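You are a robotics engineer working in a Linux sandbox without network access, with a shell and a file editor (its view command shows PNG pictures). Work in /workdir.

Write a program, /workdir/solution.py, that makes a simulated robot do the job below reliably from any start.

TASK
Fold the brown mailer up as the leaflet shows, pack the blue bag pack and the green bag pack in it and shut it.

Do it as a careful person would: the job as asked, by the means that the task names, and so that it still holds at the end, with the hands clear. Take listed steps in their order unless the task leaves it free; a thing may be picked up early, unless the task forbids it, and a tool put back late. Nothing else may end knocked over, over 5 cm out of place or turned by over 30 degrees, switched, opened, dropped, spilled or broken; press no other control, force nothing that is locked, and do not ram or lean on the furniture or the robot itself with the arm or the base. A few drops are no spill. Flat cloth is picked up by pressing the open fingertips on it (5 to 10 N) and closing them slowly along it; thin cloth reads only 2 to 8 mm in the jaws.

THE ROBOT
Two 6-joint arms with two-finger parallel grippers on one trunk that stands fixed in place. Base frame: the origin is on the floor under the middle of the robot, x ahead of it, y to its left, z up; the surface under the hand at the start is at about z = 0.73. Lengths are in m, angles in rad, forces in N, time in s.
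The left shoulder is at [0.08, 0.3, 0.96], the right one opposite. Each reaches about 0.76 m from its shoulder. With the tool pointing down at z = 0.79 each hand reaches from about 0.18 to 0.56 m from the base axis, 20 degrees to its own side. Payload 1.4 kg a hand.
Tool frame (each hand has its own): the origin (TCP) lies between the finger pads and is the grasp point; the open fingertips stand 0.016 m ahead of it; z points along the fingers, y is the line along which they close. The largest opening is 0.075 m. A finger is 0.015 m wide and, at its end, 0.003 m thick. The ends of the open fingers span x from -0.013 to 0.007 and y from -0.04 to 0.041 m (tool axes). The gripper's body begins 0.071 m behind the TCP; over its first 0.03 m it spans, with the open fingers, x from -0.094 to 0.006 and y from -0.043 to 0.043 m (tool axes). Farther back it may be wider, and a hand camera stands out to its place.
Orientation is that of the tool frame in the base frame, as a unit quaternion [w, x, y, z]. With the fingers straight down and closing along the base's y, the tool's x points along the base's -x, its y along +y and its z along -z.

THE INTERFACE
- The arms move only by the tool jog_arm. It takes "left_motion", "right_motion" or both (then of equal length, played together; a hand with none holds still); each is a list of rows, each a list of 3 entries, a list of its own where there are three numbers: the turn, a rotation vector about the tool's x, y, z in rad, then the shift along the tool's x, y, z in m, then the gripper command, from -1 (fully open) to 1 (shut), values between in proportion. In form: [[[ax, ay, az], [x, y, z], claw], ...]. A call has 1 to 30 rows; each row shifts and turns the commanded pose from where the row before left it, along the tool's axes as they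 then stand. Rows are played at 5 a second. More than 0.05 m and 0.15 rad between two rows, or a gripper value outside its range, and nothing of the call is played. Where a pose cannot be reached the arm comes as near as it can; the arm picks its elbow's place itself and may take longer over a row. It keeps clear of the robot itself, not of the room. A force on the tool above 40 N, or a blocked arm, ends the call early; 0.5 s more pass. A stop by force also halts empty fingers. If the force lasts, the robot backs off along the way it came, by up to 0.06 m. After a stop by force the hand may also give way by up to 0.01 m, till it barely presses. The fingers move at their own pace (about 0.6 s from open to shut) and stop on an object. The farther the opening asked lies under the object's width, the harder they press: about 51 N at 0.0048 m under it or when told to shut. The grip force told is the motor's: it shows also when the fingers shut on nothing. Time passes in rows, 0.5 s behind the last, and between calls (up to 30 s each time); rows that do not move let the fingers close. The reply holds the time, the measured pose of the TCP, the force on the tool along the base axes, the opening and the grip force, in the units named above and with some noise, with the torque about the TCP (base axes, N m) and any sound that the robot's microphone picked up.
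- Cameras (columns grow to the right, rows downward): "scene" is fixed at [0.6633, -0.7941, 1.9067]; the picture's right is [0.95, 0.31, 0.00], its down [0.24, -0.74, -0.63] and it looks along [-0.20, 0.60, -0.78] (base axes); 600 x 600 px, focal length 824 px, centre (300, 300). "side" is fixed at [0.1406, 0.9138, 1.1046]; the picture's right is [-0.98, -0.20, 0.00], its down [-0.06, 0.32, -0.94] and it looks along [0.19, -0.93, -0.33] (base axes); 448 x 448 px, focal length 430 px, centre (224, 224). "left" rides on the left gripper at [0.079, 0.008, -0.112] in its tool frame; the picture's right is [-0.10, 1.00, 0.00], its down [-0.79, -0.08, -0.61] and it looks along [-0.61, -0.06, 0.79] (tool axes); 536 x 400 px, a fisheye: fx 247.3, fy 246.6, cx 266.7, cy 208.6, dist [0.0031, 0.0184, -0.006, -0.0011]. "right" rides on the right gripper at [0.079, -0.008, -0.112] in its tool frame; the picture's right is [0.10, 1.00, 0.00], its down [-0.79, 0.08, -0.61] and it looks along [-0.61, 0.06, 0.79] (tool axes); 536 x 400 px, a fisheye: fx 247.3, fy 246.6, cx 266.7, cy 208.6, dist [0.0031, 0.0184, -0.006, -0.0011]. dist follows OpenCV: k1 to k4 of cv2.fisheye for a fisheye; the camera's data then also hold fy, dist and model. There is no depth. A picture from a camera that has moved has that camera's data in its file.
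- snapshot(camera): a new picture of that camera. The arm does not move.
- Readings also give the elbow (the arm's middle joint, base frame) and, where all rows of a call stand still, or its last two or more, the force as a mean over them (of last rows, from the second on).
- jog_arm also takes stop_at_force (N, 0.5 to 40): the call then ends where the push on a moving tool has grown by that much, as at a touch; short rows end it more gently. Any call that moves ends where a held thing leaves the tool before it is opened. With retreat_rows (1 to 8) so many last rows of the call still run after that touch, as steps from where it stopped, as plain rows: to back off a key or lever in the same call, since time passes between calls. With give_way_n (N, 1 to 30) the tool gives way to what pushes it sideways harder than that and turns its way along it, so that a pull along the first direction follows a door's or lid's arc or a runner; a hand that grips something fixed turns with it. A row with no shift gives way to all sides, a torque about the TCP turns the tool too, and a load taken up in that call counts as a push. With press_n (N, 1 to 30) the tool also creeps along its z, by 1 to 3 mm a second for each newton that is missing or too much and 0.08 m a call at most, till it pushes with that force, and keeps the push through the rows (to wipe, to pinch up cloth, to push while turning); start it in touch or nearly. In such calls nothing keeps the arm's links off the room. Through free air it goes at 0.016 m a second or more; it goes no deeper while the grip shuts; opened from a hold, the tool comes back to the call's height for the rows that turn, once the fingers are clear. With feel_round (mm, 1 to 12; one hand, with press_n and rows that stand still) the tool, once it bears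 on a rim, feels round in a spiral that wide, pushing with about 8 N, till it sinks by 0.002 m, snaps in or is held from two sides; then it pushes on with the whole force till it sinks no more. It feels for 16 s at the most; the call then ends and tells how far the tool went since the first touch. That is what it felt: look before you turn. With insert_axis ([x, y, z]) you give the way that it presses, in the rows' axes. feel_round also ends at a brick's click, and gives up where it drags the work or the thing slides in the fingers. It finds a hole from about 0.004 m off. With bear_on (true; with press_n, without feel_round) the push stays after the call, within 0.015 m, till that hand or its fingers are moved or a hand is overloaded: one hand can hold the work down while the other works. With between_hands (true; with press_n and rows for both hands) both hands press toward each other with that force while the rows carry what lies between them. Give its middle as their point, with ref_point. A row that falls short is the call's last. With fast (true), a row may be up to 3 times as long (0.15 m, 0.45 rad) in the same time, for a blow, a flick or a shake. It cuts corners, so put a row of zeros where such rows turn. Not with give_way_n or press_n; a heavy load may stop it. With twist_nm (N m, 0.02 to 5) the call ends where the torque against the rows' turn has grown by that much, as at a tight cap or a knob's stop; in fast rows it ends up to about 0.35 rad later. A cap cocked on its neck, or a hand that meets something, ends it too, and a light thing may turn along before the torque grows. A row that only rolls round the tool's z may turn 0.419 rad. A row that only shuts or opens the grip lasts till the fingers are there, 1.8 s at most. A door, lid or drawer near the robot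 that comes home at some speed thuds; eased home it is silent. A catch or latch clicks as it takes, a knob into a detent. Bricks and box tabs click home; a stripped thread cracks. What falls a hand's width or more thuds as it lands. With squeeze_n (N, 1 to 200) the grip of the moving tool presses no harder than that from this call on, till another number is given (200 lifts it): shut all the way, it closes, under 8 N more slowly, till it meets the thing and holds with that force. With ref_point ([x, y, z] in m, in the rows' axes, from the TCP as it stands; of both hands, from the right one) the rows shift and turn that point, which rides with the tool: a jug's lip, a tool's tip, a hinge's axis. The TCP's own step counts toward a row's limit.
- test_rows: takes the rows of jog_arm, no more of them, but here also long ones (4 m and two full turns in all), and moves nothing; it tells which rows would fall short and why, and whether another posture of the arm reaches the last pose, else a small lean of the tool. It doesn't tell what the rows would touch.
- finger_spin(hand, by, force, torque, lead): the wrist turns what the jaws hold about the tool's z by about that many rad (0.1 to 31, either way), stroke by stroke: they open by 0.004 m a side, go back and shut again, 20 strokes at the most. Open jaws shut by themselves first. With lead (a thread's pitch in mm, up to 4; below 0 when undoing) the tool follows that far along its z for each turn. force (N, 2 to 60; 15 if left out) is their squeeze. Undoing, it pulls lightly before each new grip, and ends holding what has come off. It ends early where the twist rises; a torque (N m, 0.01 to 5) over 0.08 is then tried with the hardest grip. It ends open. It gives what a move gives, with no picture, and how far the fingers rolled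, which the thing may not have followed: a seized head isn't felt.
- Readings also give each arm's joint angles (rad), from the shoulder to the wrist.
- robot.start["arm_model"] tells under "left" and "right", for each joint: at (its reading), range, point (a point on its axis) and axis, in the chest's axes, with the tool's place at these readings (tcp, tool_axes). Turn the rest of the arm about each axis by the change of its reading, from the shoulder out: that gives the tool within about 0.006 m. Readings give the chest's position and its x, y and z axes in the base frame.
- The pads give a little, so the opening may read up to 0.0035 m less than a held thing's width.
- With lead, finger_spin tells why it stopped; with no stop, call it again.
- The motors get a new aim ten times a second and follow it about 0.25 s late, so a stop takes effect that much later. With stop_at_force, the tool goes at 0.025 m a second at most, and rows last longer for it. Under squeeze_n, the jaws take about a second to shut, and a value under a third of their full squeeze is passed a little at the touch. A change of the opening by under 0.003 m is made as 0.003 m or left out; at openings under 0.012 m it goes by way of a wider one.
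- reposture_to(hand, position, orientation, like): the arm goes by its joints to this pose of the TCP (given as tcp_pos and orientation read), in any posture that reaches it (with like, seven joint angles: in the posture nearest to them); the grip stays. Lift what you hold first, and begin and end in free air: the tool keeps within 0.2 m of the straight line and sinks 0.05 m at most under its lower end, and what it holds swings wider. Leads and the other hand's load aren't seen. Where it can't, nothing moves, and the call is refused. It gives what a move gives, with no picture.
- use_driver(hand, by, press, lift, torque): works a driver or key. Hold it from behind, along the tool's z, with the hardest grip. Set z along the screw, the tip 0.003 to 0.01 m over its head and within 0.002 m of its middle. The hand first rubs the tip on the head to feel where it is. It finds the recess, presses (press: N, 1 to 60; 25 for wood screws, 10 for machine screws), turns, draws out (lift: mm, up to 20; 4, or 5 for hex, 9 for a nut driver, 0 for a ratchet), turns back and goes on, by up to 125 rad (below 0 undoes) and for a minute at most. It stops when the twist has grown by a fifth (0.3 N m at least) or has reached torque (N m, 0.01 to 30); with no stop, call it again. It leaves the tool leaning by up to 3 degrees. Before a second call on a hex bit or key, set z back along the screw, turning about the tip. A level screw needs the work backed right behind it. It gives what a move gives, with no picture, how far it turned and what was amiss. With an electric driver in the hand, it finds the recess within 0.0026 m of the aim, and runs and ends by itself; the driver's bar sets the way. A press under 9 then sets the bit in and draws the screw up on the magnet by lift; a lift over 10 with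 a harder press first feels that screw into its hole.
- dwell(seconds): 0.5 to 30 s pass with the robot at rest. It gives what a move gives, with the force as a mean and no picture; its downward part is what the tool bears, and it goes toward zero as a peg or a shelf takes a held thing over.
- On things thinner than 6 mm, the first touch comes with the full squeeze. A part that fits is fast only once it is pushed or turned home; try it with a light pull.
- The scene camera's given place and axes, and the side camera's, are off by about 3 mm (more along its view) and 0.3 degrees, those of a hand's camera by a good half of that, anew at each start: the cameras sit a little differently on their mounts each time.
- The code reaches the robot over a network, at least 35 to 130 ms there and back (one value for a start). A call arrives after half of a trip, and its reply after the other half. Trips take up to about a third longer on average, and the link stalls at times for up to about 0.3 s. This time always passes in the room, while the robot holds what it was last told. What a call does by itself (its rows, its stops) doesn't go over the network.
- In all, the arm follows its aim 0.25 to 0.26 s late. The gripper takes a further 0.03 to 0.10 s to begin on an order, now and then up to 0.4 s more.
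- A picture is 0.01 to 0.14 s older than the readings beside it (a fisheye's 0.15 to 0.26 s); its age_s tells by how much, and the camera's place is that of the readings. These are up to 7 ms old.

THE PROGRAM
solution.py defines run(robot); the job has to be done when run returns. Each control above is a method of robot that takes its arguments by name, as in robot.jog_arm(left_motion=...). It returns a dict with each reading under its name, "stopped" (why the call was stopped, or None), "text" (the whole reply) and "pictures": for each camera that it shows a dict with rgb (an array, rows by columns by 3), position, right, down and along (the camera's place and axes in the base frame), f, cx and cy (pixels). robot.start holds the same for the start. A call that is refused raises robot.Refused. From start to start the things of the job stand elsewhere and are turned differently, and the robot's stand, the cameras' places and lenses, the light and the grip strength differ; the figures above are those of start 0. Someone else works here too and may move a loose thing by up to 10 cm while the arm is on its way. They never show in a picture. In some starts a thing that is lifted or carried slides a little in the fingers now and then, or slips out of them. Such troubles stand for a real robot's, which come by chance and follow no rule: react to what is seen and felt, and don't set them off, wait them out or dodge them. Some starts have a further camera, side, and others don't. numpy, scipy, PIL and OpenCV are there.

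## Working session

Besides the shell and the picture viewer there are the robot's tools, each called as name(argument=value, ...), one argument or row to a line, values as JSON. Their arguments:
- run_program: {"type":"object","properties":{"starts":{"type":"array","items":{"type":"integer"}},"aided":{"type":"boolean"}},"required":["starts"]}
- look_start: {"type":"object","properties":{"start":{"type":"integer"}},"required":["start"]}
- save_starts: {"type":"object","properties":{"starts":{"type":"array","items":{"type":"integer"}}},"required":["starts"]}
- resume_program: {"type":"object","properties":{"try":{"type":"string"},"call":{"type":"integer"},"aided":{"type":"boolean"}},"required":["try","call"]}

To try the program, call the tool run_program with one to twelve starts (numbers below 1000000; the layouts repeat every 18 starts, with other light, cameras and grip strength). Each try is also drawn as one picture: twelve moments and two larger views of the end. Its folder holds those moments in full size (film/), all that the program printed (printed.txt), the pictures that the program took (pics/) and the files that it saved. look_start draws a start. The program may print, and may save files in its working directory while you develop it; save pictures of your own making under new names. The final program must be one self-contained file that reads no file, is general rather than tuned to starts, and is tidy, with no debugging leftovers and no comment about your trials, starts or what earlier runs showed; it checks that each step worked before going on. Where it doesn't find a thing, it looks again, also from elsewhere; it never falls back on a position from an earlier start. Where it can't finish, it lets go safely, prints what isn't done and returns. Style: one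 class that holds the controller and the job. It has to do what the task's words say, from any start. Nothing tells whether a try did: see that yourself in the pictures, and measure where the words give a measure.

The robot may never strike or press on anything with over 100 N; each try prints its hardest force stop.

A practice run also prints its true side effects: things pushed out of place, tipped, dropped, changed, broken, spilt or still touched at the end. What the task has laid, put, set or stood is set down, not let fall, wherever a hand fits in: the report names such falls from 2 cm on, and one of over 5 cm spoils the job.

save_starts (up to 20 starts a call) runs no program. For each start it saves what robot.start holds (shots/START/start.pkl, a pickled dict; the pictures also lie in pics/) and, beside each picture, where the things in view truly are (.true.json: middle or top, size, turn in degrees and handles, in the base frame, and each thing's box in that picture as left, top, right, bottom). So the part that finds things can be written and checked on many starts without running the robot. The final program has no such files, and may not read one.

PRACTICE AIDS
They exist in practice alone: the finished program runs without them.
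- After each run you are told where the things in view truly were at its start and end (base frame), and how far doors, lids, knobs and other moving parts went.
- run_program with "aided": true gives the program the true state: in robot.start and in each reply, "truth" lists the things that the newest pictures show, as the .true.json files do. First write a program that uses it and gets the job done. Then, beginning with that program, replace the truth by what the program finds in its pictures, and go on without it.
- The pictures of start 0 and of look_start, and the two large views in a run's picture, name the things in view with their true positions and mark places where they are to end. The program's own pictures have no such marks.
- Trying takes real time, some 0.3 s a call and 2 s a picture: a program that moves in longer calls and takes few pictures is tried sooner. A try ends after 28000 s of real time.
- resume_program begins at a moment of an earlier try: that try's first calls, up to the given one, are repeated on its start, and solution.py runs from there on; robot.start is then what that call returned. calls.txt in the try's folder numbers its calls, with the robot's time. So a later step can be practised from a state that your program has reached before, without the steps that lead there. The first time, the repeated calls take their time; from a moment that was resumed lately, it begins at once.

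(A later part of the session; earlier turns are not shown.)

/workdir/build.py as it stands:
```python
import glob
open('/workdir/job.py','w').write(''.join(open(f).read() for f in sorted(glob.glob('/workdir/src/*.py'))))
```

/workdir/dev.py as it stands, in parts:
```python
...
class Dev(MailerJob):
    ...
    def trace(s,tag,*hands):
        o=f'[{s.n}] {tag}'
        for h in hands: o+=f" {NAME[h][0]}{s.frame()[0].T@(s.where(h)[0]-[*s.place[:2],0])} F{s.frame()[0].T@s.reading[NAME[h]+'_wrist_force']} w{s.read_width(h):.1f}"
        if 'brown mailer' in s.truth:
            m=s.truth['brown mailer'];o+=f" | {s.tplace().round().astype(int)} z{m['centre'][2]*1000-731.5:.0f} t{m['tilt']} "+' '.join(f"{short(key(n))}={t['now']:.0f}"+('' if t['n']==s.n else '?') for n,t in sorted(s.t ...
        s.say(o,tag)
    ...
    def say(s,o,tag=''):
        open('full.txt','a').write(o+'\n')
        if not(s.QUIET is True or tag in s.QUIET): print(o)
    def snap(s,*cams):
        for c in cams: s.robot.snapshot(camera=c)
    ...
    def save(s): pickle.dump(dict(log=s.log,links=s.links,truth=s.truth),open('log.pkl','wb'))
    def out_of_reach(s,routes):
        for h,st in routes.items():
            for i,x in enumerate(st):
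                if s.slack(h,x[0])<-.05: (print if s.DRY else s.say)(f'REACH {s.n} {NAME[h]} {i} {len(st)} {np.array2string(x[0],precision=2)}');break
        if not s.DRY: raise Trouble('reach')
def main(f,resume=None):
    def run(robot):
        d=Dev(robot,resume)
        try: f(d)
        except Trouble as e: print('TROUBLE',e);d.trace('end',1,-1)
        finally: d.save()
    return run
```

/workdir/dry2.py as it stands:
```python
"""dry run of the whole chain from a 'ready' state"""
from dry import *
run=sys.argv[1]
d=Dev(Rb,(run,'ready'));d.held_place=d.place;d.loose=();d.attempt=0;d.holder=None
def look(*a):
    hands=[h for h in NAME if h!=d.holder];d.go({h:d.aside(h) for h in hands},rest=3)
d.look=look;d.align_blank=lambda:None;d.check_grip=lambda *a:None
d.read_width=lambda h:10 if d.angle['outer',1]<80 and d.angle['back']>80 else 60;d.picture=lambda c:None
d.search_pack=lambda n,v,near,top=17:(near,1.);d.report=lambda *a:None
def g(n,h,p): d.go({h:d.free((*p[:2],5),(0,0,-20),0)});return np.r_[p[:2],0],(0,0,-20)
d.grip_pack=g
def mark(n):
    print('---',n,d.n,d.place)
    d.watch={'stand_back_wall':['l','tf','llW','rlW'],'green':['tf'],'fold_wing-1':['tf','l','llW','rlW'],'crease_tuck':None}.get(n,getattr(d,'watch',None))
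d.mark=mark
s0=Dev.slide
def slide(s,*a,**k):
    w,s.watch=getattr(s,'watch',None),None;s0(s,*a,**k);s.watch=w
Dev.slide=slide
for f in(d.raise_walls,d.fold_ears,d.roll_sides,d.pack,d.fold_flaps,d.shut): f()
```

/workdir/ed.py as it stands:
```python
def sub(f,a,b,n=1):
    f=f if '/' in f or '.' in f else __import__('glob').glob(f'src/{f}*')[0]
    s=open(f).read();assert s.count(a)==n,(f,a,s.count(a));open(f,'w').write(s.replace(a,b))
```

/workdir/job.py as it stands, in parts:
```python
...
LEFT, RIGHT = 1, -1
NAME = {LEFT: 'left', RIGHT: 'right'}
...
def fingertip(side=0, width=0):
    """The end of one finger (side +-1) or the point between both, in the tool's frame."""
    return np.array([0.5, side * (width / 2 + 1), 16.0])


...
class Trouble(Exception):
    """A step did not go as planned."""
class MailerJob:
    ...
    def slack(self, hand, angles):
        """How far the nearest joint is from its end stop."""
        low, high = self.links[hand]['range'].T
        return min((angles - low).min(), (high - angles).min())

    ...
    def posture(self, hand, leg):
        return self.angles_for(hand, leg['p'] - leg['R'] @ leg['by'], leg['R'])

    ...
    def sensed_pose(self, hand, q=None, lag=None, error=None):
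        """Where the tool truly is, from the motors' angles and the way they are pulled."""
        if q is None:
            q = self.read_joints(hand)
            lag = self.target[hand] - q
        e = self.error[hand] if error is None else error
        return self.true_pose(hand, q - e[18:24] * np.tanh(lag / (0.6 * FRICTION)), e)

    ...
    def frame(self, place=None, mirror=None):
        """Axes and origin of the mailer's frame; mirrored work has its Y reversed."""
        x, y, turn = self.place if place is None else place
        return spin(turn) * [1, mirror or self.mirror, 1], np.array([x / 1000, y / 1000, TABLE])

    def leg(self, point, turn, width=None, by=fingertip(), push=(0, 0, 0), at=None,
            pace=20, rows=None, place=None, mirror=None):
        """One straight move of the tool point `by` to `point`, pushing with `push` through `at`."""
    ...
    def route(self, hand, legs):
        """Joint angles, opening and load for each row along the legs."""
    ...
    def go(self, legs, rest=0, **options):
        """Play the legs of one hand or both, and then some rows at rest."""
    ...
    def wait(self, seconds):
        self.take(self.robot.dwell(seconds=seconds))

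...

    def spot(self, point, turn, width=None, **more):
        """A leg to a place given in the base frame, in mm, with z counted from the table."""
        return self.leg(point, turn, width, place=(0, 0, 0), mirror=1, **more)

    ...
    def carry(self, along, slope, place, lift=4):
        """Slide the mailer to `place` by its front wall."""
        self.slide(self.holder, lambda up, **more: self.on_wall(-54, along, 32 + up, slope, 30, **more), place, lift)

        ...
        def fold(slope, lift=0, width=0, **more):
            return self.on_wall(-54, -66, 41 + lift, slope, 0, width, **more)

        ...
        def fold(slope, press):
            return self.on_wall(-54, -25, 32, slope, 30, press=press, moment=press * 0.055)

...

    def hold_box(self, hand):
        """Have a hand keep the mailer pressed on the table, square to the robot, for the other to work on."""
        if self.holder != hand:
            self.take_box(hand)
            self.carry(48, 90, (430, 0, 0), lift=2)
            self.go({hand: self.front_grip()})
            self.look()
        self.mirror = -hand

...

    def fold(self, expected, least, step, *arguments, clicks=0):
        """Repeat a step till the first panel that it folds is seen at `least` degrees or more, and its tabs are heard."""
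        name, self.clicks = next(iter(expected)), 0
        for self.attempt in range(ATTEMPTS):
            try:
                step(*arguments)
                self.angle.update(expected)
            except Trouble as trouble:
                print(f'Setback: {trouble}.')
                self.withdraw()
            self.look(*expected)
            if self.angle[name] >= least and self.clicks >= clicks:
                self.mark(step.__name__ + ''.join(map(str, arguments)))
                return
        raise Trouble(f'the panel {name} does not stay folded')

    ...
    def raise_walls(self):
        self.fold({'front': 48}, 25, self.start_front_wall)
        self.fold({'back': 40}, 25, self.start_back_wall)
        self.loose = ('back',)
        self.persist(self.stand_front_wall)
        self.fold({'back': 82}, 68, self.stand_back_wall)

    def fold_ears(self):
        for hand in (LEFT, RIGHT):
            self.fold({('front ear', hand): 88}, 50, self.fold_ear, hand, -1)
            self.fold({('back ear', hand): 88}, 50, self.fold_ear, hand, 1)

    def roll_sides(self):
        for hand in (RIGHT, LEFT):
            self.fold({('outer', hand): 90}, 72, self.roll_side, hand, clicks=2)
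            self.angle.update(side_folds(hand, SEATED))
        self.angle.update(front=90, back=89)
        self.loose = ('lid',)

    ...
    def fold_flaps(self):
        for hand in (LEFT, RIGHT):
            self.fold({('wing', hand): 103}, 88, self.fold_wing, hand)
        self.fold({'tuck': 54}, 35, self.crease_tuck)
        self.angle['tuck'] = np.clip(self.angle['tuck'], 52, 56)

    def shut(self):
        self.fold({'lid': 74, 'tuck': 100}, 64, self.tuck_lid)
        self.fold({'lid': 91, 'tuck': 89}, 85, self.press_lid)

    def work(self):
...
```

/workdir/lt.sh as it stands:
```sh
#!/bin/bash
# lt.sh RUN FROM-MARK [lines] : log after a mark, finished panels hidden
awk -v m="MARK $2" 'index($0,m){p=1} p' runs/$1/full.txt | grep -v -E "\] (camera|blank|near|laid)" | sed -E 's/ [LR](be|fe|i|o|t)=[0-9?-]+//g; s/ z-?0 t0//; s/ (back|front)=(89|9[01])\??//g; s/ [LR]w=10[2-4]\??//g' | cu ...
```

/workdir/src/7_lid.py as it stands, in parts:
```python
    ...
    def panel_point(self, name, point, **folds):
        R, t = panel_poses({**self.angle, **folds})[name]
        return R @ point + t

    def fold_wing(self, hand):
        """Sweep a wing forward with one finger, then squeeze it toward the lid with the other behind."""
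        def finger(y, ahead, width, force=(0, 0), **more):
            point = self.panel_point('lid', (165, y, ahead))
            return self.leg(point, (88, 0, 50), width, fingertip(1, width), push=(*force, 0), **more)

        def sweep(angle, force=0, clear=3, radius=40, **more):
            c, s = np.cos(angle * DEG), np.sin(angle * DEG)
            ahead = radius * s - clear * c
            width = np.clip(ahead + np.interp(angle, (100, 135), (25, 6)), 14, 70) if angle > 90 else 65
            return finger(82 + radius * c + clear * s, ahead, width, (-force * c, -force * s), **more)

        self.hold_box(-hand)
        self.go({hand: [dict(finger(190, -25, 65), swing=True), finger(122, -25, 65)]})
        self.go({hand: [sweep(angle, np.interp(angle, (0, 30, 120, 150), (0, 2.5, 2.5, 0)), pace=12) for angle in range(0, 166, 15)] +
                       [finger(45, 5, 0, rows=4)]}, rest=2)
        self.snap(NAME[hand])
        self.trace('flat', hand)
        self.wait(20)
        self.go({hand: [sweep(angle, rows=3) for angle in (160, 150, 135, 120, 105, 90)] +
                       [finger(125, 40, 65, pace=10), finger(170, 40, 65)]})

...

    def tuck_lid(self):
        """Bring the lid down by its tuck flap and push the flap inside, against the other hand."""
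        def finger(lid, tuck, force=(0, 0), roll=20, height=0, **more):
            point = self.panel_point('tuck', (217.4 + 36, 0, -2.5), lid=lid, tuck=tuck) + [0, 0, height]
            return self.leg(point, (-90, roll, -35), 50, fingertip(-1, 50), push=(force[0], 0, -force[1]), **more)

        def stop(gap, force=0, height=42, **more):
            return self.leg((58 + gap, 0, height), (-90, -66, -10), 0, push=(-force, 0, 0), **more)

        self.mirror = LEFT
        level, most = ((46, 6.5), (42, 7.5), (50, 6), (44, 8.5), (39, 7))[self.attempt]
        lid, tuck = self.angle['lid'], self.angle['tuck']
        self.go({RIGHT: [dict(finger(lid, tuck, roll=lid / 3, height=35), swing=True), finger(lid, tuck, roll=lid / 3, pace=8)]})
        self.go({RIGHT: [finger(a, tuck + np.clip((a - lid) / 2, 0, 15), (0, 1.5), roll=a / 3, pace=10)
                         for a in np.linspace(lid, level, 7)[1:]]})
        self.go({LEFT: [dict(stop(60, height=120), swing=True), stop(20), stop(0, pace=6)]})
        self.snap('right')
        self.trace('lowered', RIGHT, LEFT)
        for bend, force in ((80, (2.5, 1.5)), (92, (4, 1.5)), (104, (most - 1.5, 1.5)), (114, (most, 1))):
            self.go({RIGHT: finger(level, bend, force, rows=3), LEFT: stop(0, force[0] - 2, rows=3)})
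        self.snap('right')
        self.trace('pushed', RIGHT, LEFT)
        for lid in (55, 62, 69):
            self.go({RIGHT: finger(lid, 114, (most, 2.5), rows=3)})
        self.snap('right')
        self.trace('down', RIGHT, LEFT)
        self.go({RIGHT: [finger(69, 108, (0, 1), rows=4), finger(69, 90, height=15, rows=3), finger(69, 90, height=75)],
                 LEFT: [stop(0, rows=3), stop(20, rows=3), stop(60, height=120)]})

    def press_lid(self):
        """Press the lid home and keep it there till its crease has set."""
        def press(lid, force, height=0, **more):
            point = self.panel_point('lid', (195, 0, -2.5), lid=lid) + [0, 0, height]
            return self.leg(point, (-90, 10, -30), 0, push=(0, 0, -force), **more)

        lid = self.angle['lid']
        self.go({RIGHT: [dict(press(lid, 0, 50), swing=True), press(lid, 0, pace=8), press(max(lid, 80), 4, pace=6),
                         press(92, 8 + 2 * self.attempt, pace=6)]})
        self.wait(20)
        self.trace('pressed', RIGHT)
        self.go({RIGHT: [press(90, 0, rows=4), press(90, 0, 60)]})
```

```bash
cd /workdir && cat > e2.py <<'E'
from ed import sub
sub('6','''    def hold_box(self, hand):''','''    def hold_box(self, hand, ahead=430):''')
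sub('6','''self.carry(48, 90, (430, 0, 0), lift=2)''','''self.carry(48, 90, (ahead, 0, 0), lift=2)''')
sub('7','''        def finger(y, ahead, width, force=(0, 0), **more):
            point = self.panel_point('lid', (165, y, ahead))
            return self.leg(point, (88, 0, 50), width, fingertip(1, width), push=(*force, 0), **more)
''','''        def finger(y, ahead, width, force=(0, 0), turn=None, **more):
            point = self.panel_point('lid', (165, y, ahead))
            return self.leg(point, (turn or heel, 0, 43), width, fingertip(1, width), push=(*force, 0), **more)

        def comfort(turn):
            corners = (190, -25, 65), (122, -25, 65), (110, 28, 65), (45, 5, 0), (170, 40, 65)
            return min(0.1, *(self.slack(hand, self.posture(hand, finger(*corner, turn=turn))) for corner in corners))
''')
sub('7','''        self.hold_box(-hand)
        self.go({hand: [dict(finger(190''','''        self.hold_box(-hand, 418)
        heel = max((88, 90, 86, 92, 84, 95, 81, 98), key=comfort)
        self.go({hand: [dict(finger(190''')
a=open('src/7_lid.py').read()
i=a.index('    def tuck_lid(self):');j=a.index('    def press_lid(self):')
a=a[:i]+'''    def tuck_lid(self):
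        """Bring the lid down by its tuck flap, push the flap inside against the other hand, and press with the rear finger."""
        def tip(point, roll, force=(0, 0), **more):
            return self.leg(point, (-90, roll, -35), 50, fingertip(-1, 50), push=(force[0], 0, -force[1]), **more)

        def finger(lid, tuck, force=(0, 0), reach=36, height=0, **more):
            point = self.panel_point('tuck', (217.4 + reach, 0, -2.5), lid=lid, tuck=tuck) + [0, 0, height]
            return tip(point, min(lid / 2.6, 20), force, **more)

        def stop(gap, force=0, height=42, **more):
            return self.leg((58 + gap, 0, height), (-90, -66, -10), 0, push=(-force, 0, 0), **more)

        self.mirror = LEFT
        level, most = ((48, 6.5), (46, 7.3), (51, 6), (45, 8), (42, 7))[self.attempt]
        lid, tuck, down = self.angle['lid'], min(self.angle['tuck'], 75), 1.5
        self.go({RIGHT: [dict(finger(lid, tuck, reach=28, height=35), swing=True), finger(lid, tuck, reach=28, pace=8)]})
        self.go({RIGHT: [finger(a, max(tuck, min(tuck + (a - lid) / 2, 66)), (0, down), 23, pace=10)
                         for a in np.linspace(lid, level, 7)[1:]]})
        for _ in range(3):
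            lowered = finger(level, max(tuck, 66), (0, down), 23, rows=3)
            self.go({RIGHT: lowered}, rest=1)
            lag = -self.shortfall(RIGHT, lowered)[2]
            self.trace(f'lag {lag:.1f} {down:.1f}', RIGHT)
            if lag < 4:
                break
            down += min(0.25 * lag, 2)
        self.go({LEFT: [dict(stop(60, height=120), swing=True), stop(20), stop(0, pace=6)]})
        self.snap('right')
        self.trace('lowered', RIGHT, LEFT)
        for bend, force, reach in ((78, 2.5, 29), (92, 4, 35), (104, most - 1.5, 36), (114, most, 36)):
            self.go({RIGHT: finger(level, bend, (force, 2.5), reach, rows=3), LEFT: stop(0, force - 2, rows=3)})
        self.snap('right')
        self.trace('pushed', RIGHT, LEFT)
        self.go({RIGHT: [finger(lid, 114, (most, 3), rows=4) for lid in (55, 62, 68)]})
        self.snap('right')
        self.trace('down', RIGHT, LEFT)
        self.go({RIGHT: [tip((-44, 0, 70), 6, (4, 5), rows=4), tip((-53, 0, 70), 0, (1, 7), rows=4), tip((-60, 0, 68), 0, (0, 8), rows=3)],
                 LEFT: [stop(0, 3, rows=4), stop(0, rows=4)]})
        self.wait(10)
        self.snap('right')
        self.trace('held', RIGHT, LEFT)
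        self.go({RIGHT: [tip((-60, 0, 70), 0, rows=4), tip((-70, 0, 90), 0, rows=4), tip((-80, 0, 160), 10)],
                 LEFT: [stop(20, rows=3), stop(60, height=120)]})

'''+a[j:]
open('src/7_lid.py','w').write(a)
sub('1','''    def spot(self, point''','''    def shortfall(self, hand, leg):
        """The way, in mm in the base frame, that the hand still lacks to the end of a leg."""
        p, R = self.sensed_pose(hand)
        return (leg['p'] - p - R @ leg['by']) * 1000

    def spot(self, point''')
sub('9','''    def fold(self, expected, least, step, *arguments, clicks=0):
        """Repeat a step till the first panel that it folds is seen at `least` degrees or more, and its tabs are heard."""
        name, self.clicks = next(iter(expected)), 0''','''    def fold(self, expected, margin, step, *arguments, clicks=0):
        """Repeat a step till its panels are seen within `margin` degrees of the expected folds, and its tabs are heard."""
        self.clicks = 0''')
sub('9','''if self.angle[name] >= least and self.clicks >= clicks:''','''if all(self.angle[name] > angle - margin for name, angle in expected.items()) and self.clicks >= clicks:''')
sub('9','''raise Trouble(f'the panel {name} does not stay folded')''','''raise Trouble(f'the panel {next(iter(expected))} does not stay folded')''')
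sub('9',"{'front': 48}, 25","{'front': 48}, 23")
sub('9',"{'back': 40}, 25","{'back': 40}, 15")
sub('9',"{'back': 82}, 68","{'back': 82}, 14")
sub('9',": 88}, 50",": 88}, 38",2)
sub('9',": 90}, 72",": 90}, 18")
sub('9',": 103}, 88",": 103}, 15")
sub('9',"{'tuck': 54}, 35","{'tuck': 54}, 19")
sub('9',"{'lid': 74, 'tuck': 100}, 64","{'lid': 82, 'tuck': 100}, 22")
sub('9',"{'lid': 91, 'tuck': 89}, 85","{'lid': 91, 'tuck': 89}, 6")
sub('dev.py','''    def out_of_reach(s,routes):''','''    def route(s,hand,legs):
        st=MailerJob.route(s,hand,legs)
        if st and not s.DRY:
            q=min((x[0] for x in st),key=lambda q:s.slack(hand,q))
            if s.slack(hand,q)<.01:
                import sys;f=sys._getframe(1);names=[]
                while f: names.append(f.f_code.co_name);f=f.f_back
                s.say(f'TIGHT {s.n} {NAME[hand]} {s.slack(hand,q):.2f} {np.array2string(q,precision=2)} {[n for n in names if n not in("go","<dictcomp>")][:2]}')
        return st
    def out_of_reach(s,routes):''')
E
python e2.py && python build.py && cat > solution.py <<'E'
import sys; sys.path.insert(0,'/workdir')
from dev import *
def f(d):
    d.QUIET=True
    d.angle['tuck']=np.clip(d.angle['tuck'],52,56)
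    d.shut()
run=main(f,('061_start24',375))
E
sed -i "s/return np.r_\[p\[:2\],0\],(0,0,-20)$/return np.r_[p[:2],0],(0,0,-20),0/" dry2.py; timeout 500 python dry2.py 061_start24 2>&1 | tail -25 | cut -c1-200
```

```text
  call 275 (4): lim 0.86 r 3 1; hands 14 1; slab 55 1; body 134 1; tips 86 1; far -429; card 60 tf r 1;
  call 295 (34): lim 0.92 r 3 31; hands 21 14; slab 80 17; body 60 19; tips 13 19; far -471; card 18 l r 1;
  call 298 (34): lim 0.92 r 3 31; hands 22 19; slab 80 17; body 60 19; tips 13 19; far -469; card 17 l r 1;
  call 301 (34): lim 0.92 r 3 31; hands 23 8; slab 80 17; body 60 19; tips 13 19; far -473; card 17 l r 1;
  call 307 (34): lim 0.92 r 3 31; hands 23 7; slab 80 17; body 60 19; tips 13 19; far -477; card 14 tf l 8;
Setback: the tabs do not click.
  call 314 (8): lim 0.83 r 3 8; hands 11 4; slab 45 8; body 79 1; tips 31 1; far -454; card 33 l r 1;
  call 315 (4): lim 0.86 r 3 1; hands 14 1; slab 55 1; body 134 1; tips 86 1; far -429; card 60 tf r 1;
  call 335 (34): lim 0.92 r 3 31; hands 21 14; slab 80 17; body 60 19; tips 13 19; far -471; card 18 l r 1;
  call 338 (34): lim 0.92 r 3 31; hands 22 19; slab 80 17; body 60 19; tips 13 19; far -469; card 17 l r 1;
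  call 341 (34): lim 0.92 r 3 31; hands 23 8; slab 80 17; body 60 19; tips 13 19; far -473; card 17 l r 1;
  call 347 (34): lim 0.92 r 3 31; hands 23 7; slab 80 17; body 60 19; tips 13 19; far -477; card 14 tf l 8;
Setback: the tabs do not click.
  call 354 (8): lim 0.83 r 3 8; hands 11 4; slab 45 8; body 79 1; tips 31 1; far -454; card 33 l r 1;
  call 355 (4): lim 0.86 r 3 1; hands 14 1; slab 55 1; body 134 1; tips 86 1; far -429; card 60 tf r 1;
Traceback (most recent call last):
  File "/workdir/dry2.py", line 20, in <module>
    for f in(d.raise_walls,d.fold_ears,d.roll_sides,d.pack,d.fold_flaps,d.shut): f()
                                                                                 ~^^
  File "/workdir/job.py", line 1461, in roll_sides
    self.fold({('outer', hand): 90}, 18, self.roll_side, hand, clicks=2)
    ~~~~~~~~~^^^^^^^^^^^^^^^^^^^^^^^^^^^^^^^^^^^^^^^^^^^^^^^^^^^^^^^^^^^
  File "/workdir/job.py", line 1437, in fold
    raise Trouble(f'the panel {next(iter(expected))} does not stay folded')
job.Trouble: the panel ('outer', -1) does not stay folded
```

resume_program(
  try="061_start24",
  call=375,
  aided=true,
)

```text
start 24: the program ran to its end; ended at 1139 s after 30 calls; force stops 0; side effects: none; picture: runs/062_start24/film.png
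truly, at the start (base frame, m): brown mailer middle [0.421, -0.064, 0.731], turned -150.0 degrees; blue bag pack middle [0.547, 0.271, 0.738], turned -121.0 degrees; brown mailer inside top [0.423, -0.068, 0.733], turned -150.0 degrees; green bag pack middle [0.423, -0.384, 0.738], turned -179.0 degrees; brown mailer right back ear middle [0.364, -0.192, 0.731], turned to 0.0 degrees (shut 90.0, open 0.0); brown mailer right lid wing middle [0.415, -0.26, 0.731], turned to 0.0 degrees (shut 90.0, open 0.0); brown mailer right outer wall middle [0.315, -0.126, 0.731], turned to -0.0 degrees (shut 90.0, open 0.0); brown mailer right wall top middle [0.286, -0.142, 0.731], turned to 0.0 degrees (shut 90.0, open 0.0); brown mailer back wall middle [0.463, -0.137, 0.731], turned to -0.0 degrees (shut 90.0, open 0.0); brown mailer lid middle [0.504, -0.207, 0.731], turned to -0.0 degrees (shut 90.0, open 0.0); brown mailer right inner wall middle [0.258, -0.159, 0.731], turned to 0.0 degrees (shut 90.0, open 0.0); brown mailer tuck flap middle [0.544, -0.275, 0.731], turned to -0.0 degrees (shut 90.0, open 0.0); brown mailer right front ear middle [0.282, -0.05, 0.731], turned to -0.0 degrees (shut 90.0, open 0.0); brown mailer left lid wing middle [0.594, -0.156, 0.731], turned to 0.0 degrees (shut 90.0, open 0.0); brown mailer front wall middle [0.379, 0.008, 0.731], turned to 0.0 degrees (shut 90.0, open 0.0); brown mailer left back ear middle [0.561, -0.078, 0.731], turned to 0.0 degrees (shut 90.0, open 0.0)
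truly, at the end (base frame, m): brown mailer middle [0.446, -0.069, 0.731], turned 7.0 degrees; blue bag pack middle [0.445, -0.07, 0.741], turned -173.0 degrees; brown mailer inside top [0.446, -0.065, 0.733], turned 7.0 degrees; green bag pack middle [0.443, -0.071, 0.758], turned 8.0 degrees; brown mailer left front ear middle [0.36, -0.11, 0.76], turned to 89.5 degrees (shut 90.0, open 0.0); brown mailer left wall top middle [0.357, -0.079, 0.791], turned to 80.9 degrees (shut 90.0, open 0.0); brown mailer front wall middle [0.453, -0.123, 0.761], turned to 89.3 degrees (shut 90.0, open 0.0); brown mailer tuck flap middle [0.452, -0.12, 0.76], turned to 88.1 degrees (shut 90.0, open 0.0); brown mailer left outer wall middle [0.354, -0.08, 0.761], turned to 89.6 degrees (shut 90.0, open 0.0); brown mailer left inner wall middle [0.361, -0.079, 0.763], turned to 98.3 degrees (shut 90.0, open 0.0); brown mailer left lid wing middle [0.37, -0.077, 0.767], turned to 103.2 degrees (shut 90.0, open 0.0); brown mailer lid middle [0.446, -0.068, 0.788], turned to 91.5 degrees (shut 90.0, open 0.0); brown mailer left back ear middle [0.353, -0.05, 0.759], turned to 89.5 degrees (shut 90.0, open 0.0); brown mailer right front ear middle [0.539, -0.089, 0.76], turned to 89.5 degrees (shut 90.0, open 0.0); brown mailer right wall top middle [0.536, -0.059, 0.791], turned to 80.7 degrees (shut 90.0, open 0.0); brown mailer right lid wing middle [0.523, -0.059, 0.767], turned to 103.3 degrees (shut 90.0, open 0.0)
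truly, parts that move: brown mailer right back ear turns from 90 (shut) to 0 (open) degrees: 0 at the start, -27.8 to 142.3 on the way, 89.5 at the end; brown mailer right lid wing turns from 90 (shut) to 0 (open) degrees: 0 at the start, -3.8 to 172 on the way, 103.3 at the end; brown mailer right outer wall turns from 90 (shut) to 0 (open) degrees: -0 at the start, -0 to 90.4 on the way, 89.6 at the end; brown mailer right wall top turns from 90 (shut) to 0 (open) degrees: 0 at the start, 0 to 94.4 on the way, 80.7 at the end; brown mailer back wall turns from 90 (shut) to 0 (open) degrees: -0 at the start, -0 to 149 on the way, 91.1 at the end; brown mailer lid turns from 90 (shut) to 0 (open) degrees: -0 at the start, -0.8 to 91.5 on the way, 91.5 at the end; brown mailer right inner wall turns from 90 (shut) to 0 (open) degrees: 0 at the start, 0 to 112.4 on the way, 98.5 at the end; brown mailer tuck flap turns from 90 (shut) to 0 (open) degrees: -0 at the start, -1.4 to 115.7 on the way, 88.1 at the end
```

```bash
cd /workdir && ./lt.sh 062_start24 "" 40 210 | cat; sed -E 's/ [LR](be|fe|i|o|t)=[0-9?-]+//g; s/ z-?0 t0//; s/ (back|front)=(89|9[01])\??//g; s/ [LR]w=10[2-4]\??//g' runs/062_start24/full.txt | cut -c1-200
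```

```text
MARK tuck_lid 397 t=1104.2
[400] pressed r[-28.4  11.5  58.2] F[-0.7  2.2 14.4] w0.0 | [446 -69  97] lid=92 tuck=88
[405] look [447.2 -65.7  97. ] 0.82 379 err [ 1.2  3.3 -0. ] t0 lid=92(92) tuck=89(88)
MARK press_lid 405 t=1138.8
[378] lag 6.7 1.5 r[-26.    2.  139.4] F[-0.7  0.4  4.2] w50.0 | [449 -71  95] lid=40 tuck=76
[379] lag 6.5 3.2 r[-25.4   2.4 139.3] F[-0.4  1.2  4. ] w50.0 | [449 -71  95] lid=40 tuck=76
[380] lag 4.4 4.8 r[-27.6   1.5 137.1] F[ 1.3 -1.8  4.4] w50.0 | [449 -71  95] lid=42 tuck=75
[382] lowered r[-27.7   1.8 136.6] F[-0.4 -1.4  3.1] w50.0 l[55.7  2.1 42.9] F[2.4 2.6 3.3] w0.0 | [449 -71  95] lid=42 tuck=75
[387] pushed r[-13.5   4.2 107.5] F[-9.   5.   6.4] w50.4 l[54.9 -0.1 42. ] F[6.7 2.  2.4] w0.0 | [447 -59  94] lid=54 tuck=116
[389] down r[-20.    4.6  71.2] F[-4.3 -0.7  4. ] w50.4 l[54.7 -1.7 42. ] F[6.6 0.8 1.4] w0.0 | [447 -59  94] lid=73 tuck=116
[392] held r[-18.4   0.7  76.7] F[1.1 0.1 8.2] w51.8 l[56.  -3.1 42. ] F[2.8 1.2 0.8] w0.0 | [450 -57  95] lid=68 tuck=116
[397] look [453.6 -60.4  97. ] 0.92 362 err [ 1.6  2.6 -0. ] t0 lid=66(66) tuck=103(105)
MARK tuck_lid 397 t=1104.2
[400] pressed r[-28.4  11.5  58.2] F[-0.7  2.2 14.4] w0.0 | [446 -69  97] lid=92 tuck=88
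[405] look [447.2 -65.7  97. ] 0.82 379 err [ 1.2  3.3 -0. ] t0 lid=92(92) tuck=89(88)
MARK press_lid 405 t=1138.8
```

View /workdir/runs/062_start24/film.png

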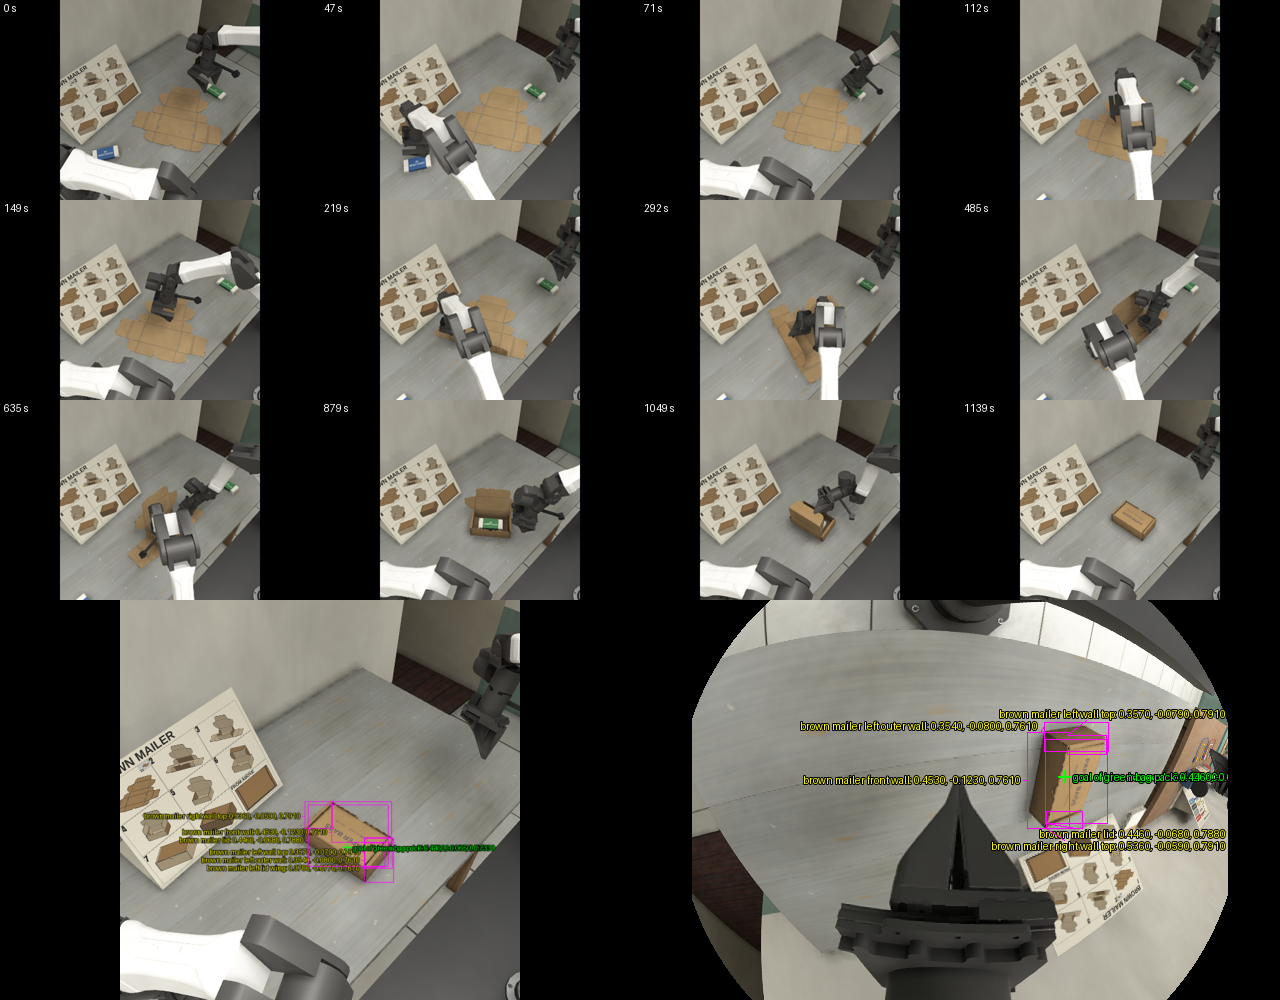

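```bash
cd /workdir && cat > e2.py <<'E'
a=open('src/7_lid.py').read()
i=a.index('    def tuck_lid(self):');j=a.index('    def press_lid(self):')
a=a[:i]+'''    def tuck_lid(self):
        """Bring the lid down by its tuck flap, push the flap inside against the other hand, and press with the rear finger."""
        def front(lid, tuck, force=(0, 0), reach=36, height=0, **more):
            point = self.panel_point('tuck', (217.4 + reach, 0, -2.5), lid=lid, tuck=tuck) + [0, 0, height]
            return self.leg(point, (-90, min(lid / 2.6, 20), -35), 50, fingertip(-1, 50), (force[0], 0, -force[1]), **more)

        def rear(x, z, roll, force=(0, 0), **more):
            return self.leg((x, 0, z), (-90, roll, -35), 50, fingertip(1, 50), (force[0], 0, -force[1]), **more)

        def stop(gap, force=0, height=42, **more):
            return self.leg((58 + gap, 0, height), (-90, -66, -10), 0, push=(-force, 0, 0), **more)

        self.mirror = LEFT
        level, most = ((46, 6.5), (45, 7.3), (49, 6), (43, 8), (40, 7))[self.attempt]
        lid, tuck, down = self.angle['lid'], min(self.angle['tuck'], 75), 1.5
        self.go({RIGHT: [dict(front(lid, tuck, reach=28, height=35), swing=True), front(lid, tuck, reach=28, pace=8)]})
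        self.go({RIGHT: [front(a, max(tuck, min(tuck + (a - lid) / 2, 66)), (0, down), 23, pace=10)
                         for a in np.linspace(lid, level, 7)[1:]]})
        for _ in range(3):
            lowered = front(level, max(tuck, 66), (0, down), 23, rows=3)
            self.go({RIGHT: lowered}, rest=1)
            lag = -self.shortfall(RIGHT, lowered)[2]
            self.trace(f'lag {lag:.1f} {down:.1f}', RIGHT)
            if lag < 5:
                break
            down += 2
        self.go({LEFT: [dict(stop(60, height=120), swing=True), stop(20), stop(0, pace=6)]})
        self.snap('right')
        self.trace('lowered', RIGHT, LEFT)
        for bend, force, reach in ((78, 2.5, 29), (92, 4, 35), (104, most - 1.5, 36), (114, most, 36)):
            pushed = front(level, bend, (force, 2.5), reach, rows=3)
            self.go({RIGHT: pushed, LEFT: stop(0, force - 2, rows=3)})
        self.snap('right')
        self.trace(f'pushed {self.shortfall(RIGHT, pushed)}', RIGHT, LEFT)
        if self.shortfall(RIGHT, pushed)[0] > 11:
            raise Trouble('the tuck flap does not pass over the front wall')
        self.go({RIGHT: [front(lid, 114, (most, 3), rows=4) for lid in (55, 62, 69)]})
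        self.snap('right')
        self.trace('down', RIGHT, LEFT)
        self.go({RIGHT: [rear(0, 79, 16, (0, 4), rows=4), rear(-15, 82, 10, (-3, 5), rows=4), rear(-30, 80, 5, (-3, 6), rows=4),
                         rear(-30, 64, 5, (-1, 8), rows=5)], LEFT: stop(0, rows=4)})
        self.wait(10)
        self.snap('right')
        self.trace('held', RIGHT, LEFT)
        self.go({RIGHT: [rear(-30, 66, 5, rows=4), rear(-35, 150, 10)], LEFT: [stop(20, rows=3), stop(60, height=120)]})

'''+a[j:]
open('src/7_lid.py','w').write(a)
from ed import sub
sub('1','''        """The way, in mm in the base frame, that the hand still lacks to the end of a leg."""
        p, R = self.sensed_pose(hand)
        return (leg['p'] - p - R @ leg['by']) * 1000''','''        """The way, in mm along the mailer's axes, that the hand still lacks to the end of a leg."""
        p, R = self.sensed_pose(hand)
        return (leg['p'] - p - R @ leg['by']) @ self.frame()[0] * 1000''')
E
python e2.py && python build.py && cat > sh.sh <<'E'
#!/bin/bash
sed -E 's/ [LR](be|fe|i|o|t)=[0-9?-]+//g; s/ z-?0 t0//; s/ (back|front)=(89|9[01])\??//g; s/ [LR]w=10[2-4]\??//g' runs/$1/full.txt | cut -c1-${2:-200}
E
chmod +x sh.sh
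```

```text
(no output)
```

resume_program(
  try="061_start24",
  call=375,
  aided=true,
)

```text
start 24: the program ran to its end; ended at 1136 s after 27 calls; force stops 0; side effects: none; picture: runs/063_start24/film.png
truly, at the start (base frame, m): brown mailer middle [0.421, -0.064, 0.731], turned -150.0 degrees; blue bag pack middle [0.547, 0.271, 0.738], turned -121.0 degrees; brown mailer inside top [0.423, -0.068, 0.733], turned -150.0 degrees; green bag pack middle [0.423, -0.384, 0.738], turned -179.0 degrees; brown mailer right back ear middle [0.364, -0.192, 0.731], turned to 0.0 degrees (shut 90.0, open 0.0); brown mailer right lid wing middle [0.415, -0.26, 0.731], turned to 0.0 degrees (shut 90.0, open 0.0); brown mailer right outer wall middle [0.315, -0.126, 0.731], turned to -0.0 degrees (shut 90.0, open 0.0); brown mailer right wall top middle [0.286, -0.142, 0.731], turned to 0.0 degrees (shut 90.0, open 0.0); brown mailer back wall middle [0.463, -0.137, 0.731], turned to -0.0 degrees (shut 90.0, open 0.0); brown mailer lid middle [0.504, -0.207, 0.731], turned to -0.0 degrees (shut 90.0, open 0.0); brown mailer right inner wall middle [0.258, -0.159, 0.731], turned to 0.0 degrees (shut 90.0, open 0.0); brown mailer tuck flap middle [0.544, -0.275, 0.731], turned to -0.0 degrees (shut 90.0, open 0.0); brown mailer right front ear middle [0.282, -0.05, 0.731], turned to -0.0 degrees (shut 90.0, open 0.0); brown mailer left lid wing middle [0.594, -0.156, 0.731], turned to 0.0 degrees (shut 90.0, open 0.0); brown mailer front wall middle [0.379, 0.008, 0.731], turned to 0.0 degrees (shut 90.0, open 0.0); brown mailer left back ear middle [0.561, -0.078, 0.731], turned to 0.0 degrees (shut 90.0, open 0.0)
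truly, at the end (base frame, m): brown mailer middle [0.438, -0.087, 0.731], turned 11.0 degrees; brown mailer inside top [0.437, -0.083, 0.733], turned 11.0 degrees; green bag pack middle [0.436, -0.087, 0.758], turned 13.0 degrees; brown mailer left wall top middle [0.349, -0.105, 0.791], turned to 80.9 degrees (shut 90.0, open 0.0); brown mailer front wall middle [0.448, -0.141, 0.761], turned to 89.4 degrees (shut 90.0, open 0.0); brown mailer left outer wall middle [0.346, -0.105, 0.761], turned to 89.6 degrees (shut 90.0, open 0.0); brown mailer tuck flap middle [0.448, -0.138, 0.76], turned to 88.1 degrees (shut 90.0, open 0.0); brown mailer left lid wing middle [0.362, -0.101, 0.767], turned to 103.2 degrees (shut 90.0, open 0.0); brown mailer lid middle [0.438, -0.087, 0.788], turned to 91.5 degrees (shut 90.0, open 0.0); brown mailer right wall top middle [0.526, -0.07, 0.791], turned to 80.7 degrees (shut 90.0, open 0.0); brown mailer back wall middle [0.427, -0.035, 0.761], turned to 91.0 degrees (shut 90.0, open 0.0); brown mailer right lid wing middle [0.513, -0.071, 0.767], turned to 103.2 degrees (shut 90.0, open 0.0); brown mailer right inner wall middle [0.522, -0.071, 0.763], turned to 98.5 degrees (shut 90.0, open 0.0); brown mailer right outer wall middle [0.529, -0.069, 0.761], turned to 89.6 degrees (shut 90.0, open 0.0)
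truly, parts that move: brown mailer right back ear turns from 90 (shut) to 0 (open) degrees: 0 at the start, 0 to 0 on the way, 0 at the end; brown mailer right lid wing turns from 90 (shut) to 0 (open) degrees: 0 at the start, 0 to 103.4 on the way, 103.2 at the end; brown mailer right outer wall turns from 90 (shut) to 0 (open) degrees: -0 at the start, -0 to 89.6 on the way, 89.6 at the end; brown mailer right wall top turns from 90 (shut) to 0 (open) degrees: 0 at the start, 0 to 80.7 on the way, 80.7 at the end; brown mailer back wall turns from 90 (shut) to 0 (open) degrees: -0 at the start, -0 to 91.3 on the way, 91 at the end; brown mailer lid turns from 90 (shut) to 0 (open) degrees: -0 at the start, -0.7 to 91.5 on the way, 91.5 at the end; brown mailer right inner wall turns from 90 (shut) to 0 (open) degrees: 0 at the start, 0 to 98.5 on the way, 98.5 at the end; brown mailer tuck flap turns from 90 (shut) to 0 (open) degrees: -0 at the start, -0 to 115.7 on the way, 88.1 at the end
```

```bash
cd /workdir && ./sh.sh 063_start24
```

```text
[378] lag 3.7 1.5 r[-18.1   2.6 139.9] F[ 1.2 -3.9  1.9] w50.0 | [444 -52  97] lid=39 tuck=70
[380] lowered r[-19.8   1.8 140.5] F[ 0.9 -1.6  1.6] w50.0 l[58.4  0.4 39.2] F[3.8 1.7 3.8] w0.0 | [445 -55  97] lid=38 tuck=72
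[385] pushed [-3.7 -1.5 -6. ] r[ -5.6   1.2 115.8] F[-8.1  4.1  6.8] w50.4 l[57.2 -0.8 39.3] F[6.6 1.4 1.1] w0.0 | [445 -56  97] lid=41 tuck=116
[387] down r[-17.4   1.4  73.7] F[-3.7 -0.8  3.1] w50.4 l[57.3 -0.6 39.1] F[6.4 0.9 1.1] w0.0 | [445 -56  97] lid=68 tuck=116
[390] held r[-66.6  16.9  57.8] F[-2.3  2.7 16.8] w49.7 l[52.4  1.7 41.1] F[1.3 0.9 1.1] w0.0 | [437 -88 101] lid=92 tuck=88
[395] look [439.2 -84.6 101.4] 0.86 344 err [1.2 2.4 0.4] t0 lid=97(92) tuck=100(88)
MARK tuck_lid 395 t=1102.2
[397] pressed r[-29.2   9.5  59.5] F[-0.2 -0.7  1. ] w0.0 | [438 -87 101] lid=92 tuck=88
[402] look [439.5 -84.5 101.4] 0.85 365 err [1.5 2.5 0.4] t0 lid=92(92) tuck=89(88)
MARK press_lid 402 t=1135.3
```

```bash
cd /workdir && python - <<'E'
from ed import sub
sub('7',"rear(-15, 82, 10, (-3, 5), rows=4), rear(-30, 80, 5, (-3, 6), rows=4),\n                         rear(-30, 64, 5, (-1, 8), rows=5)]","rear(-15, 83, 10, (-2, 4), rows=4), rear(-28, 82, 5, (-2, 5), rows=4),\n                         rear(-28, 64, 5, (0, 7), rows=5)]")
sub('7',"rear(-30, 66, 5, rows=4)","rear(-28, 66, 5, rows=4)")
E
python build.py && cat > solution.py <<'E'
import sys; sys.path.insert(0,'/workdir')
from dev import *
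def f(d):
    d.QUIET=True
    d.work()
run=main(f)
E
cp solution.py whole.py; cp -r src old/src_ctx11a
```

```text
(no output)
```

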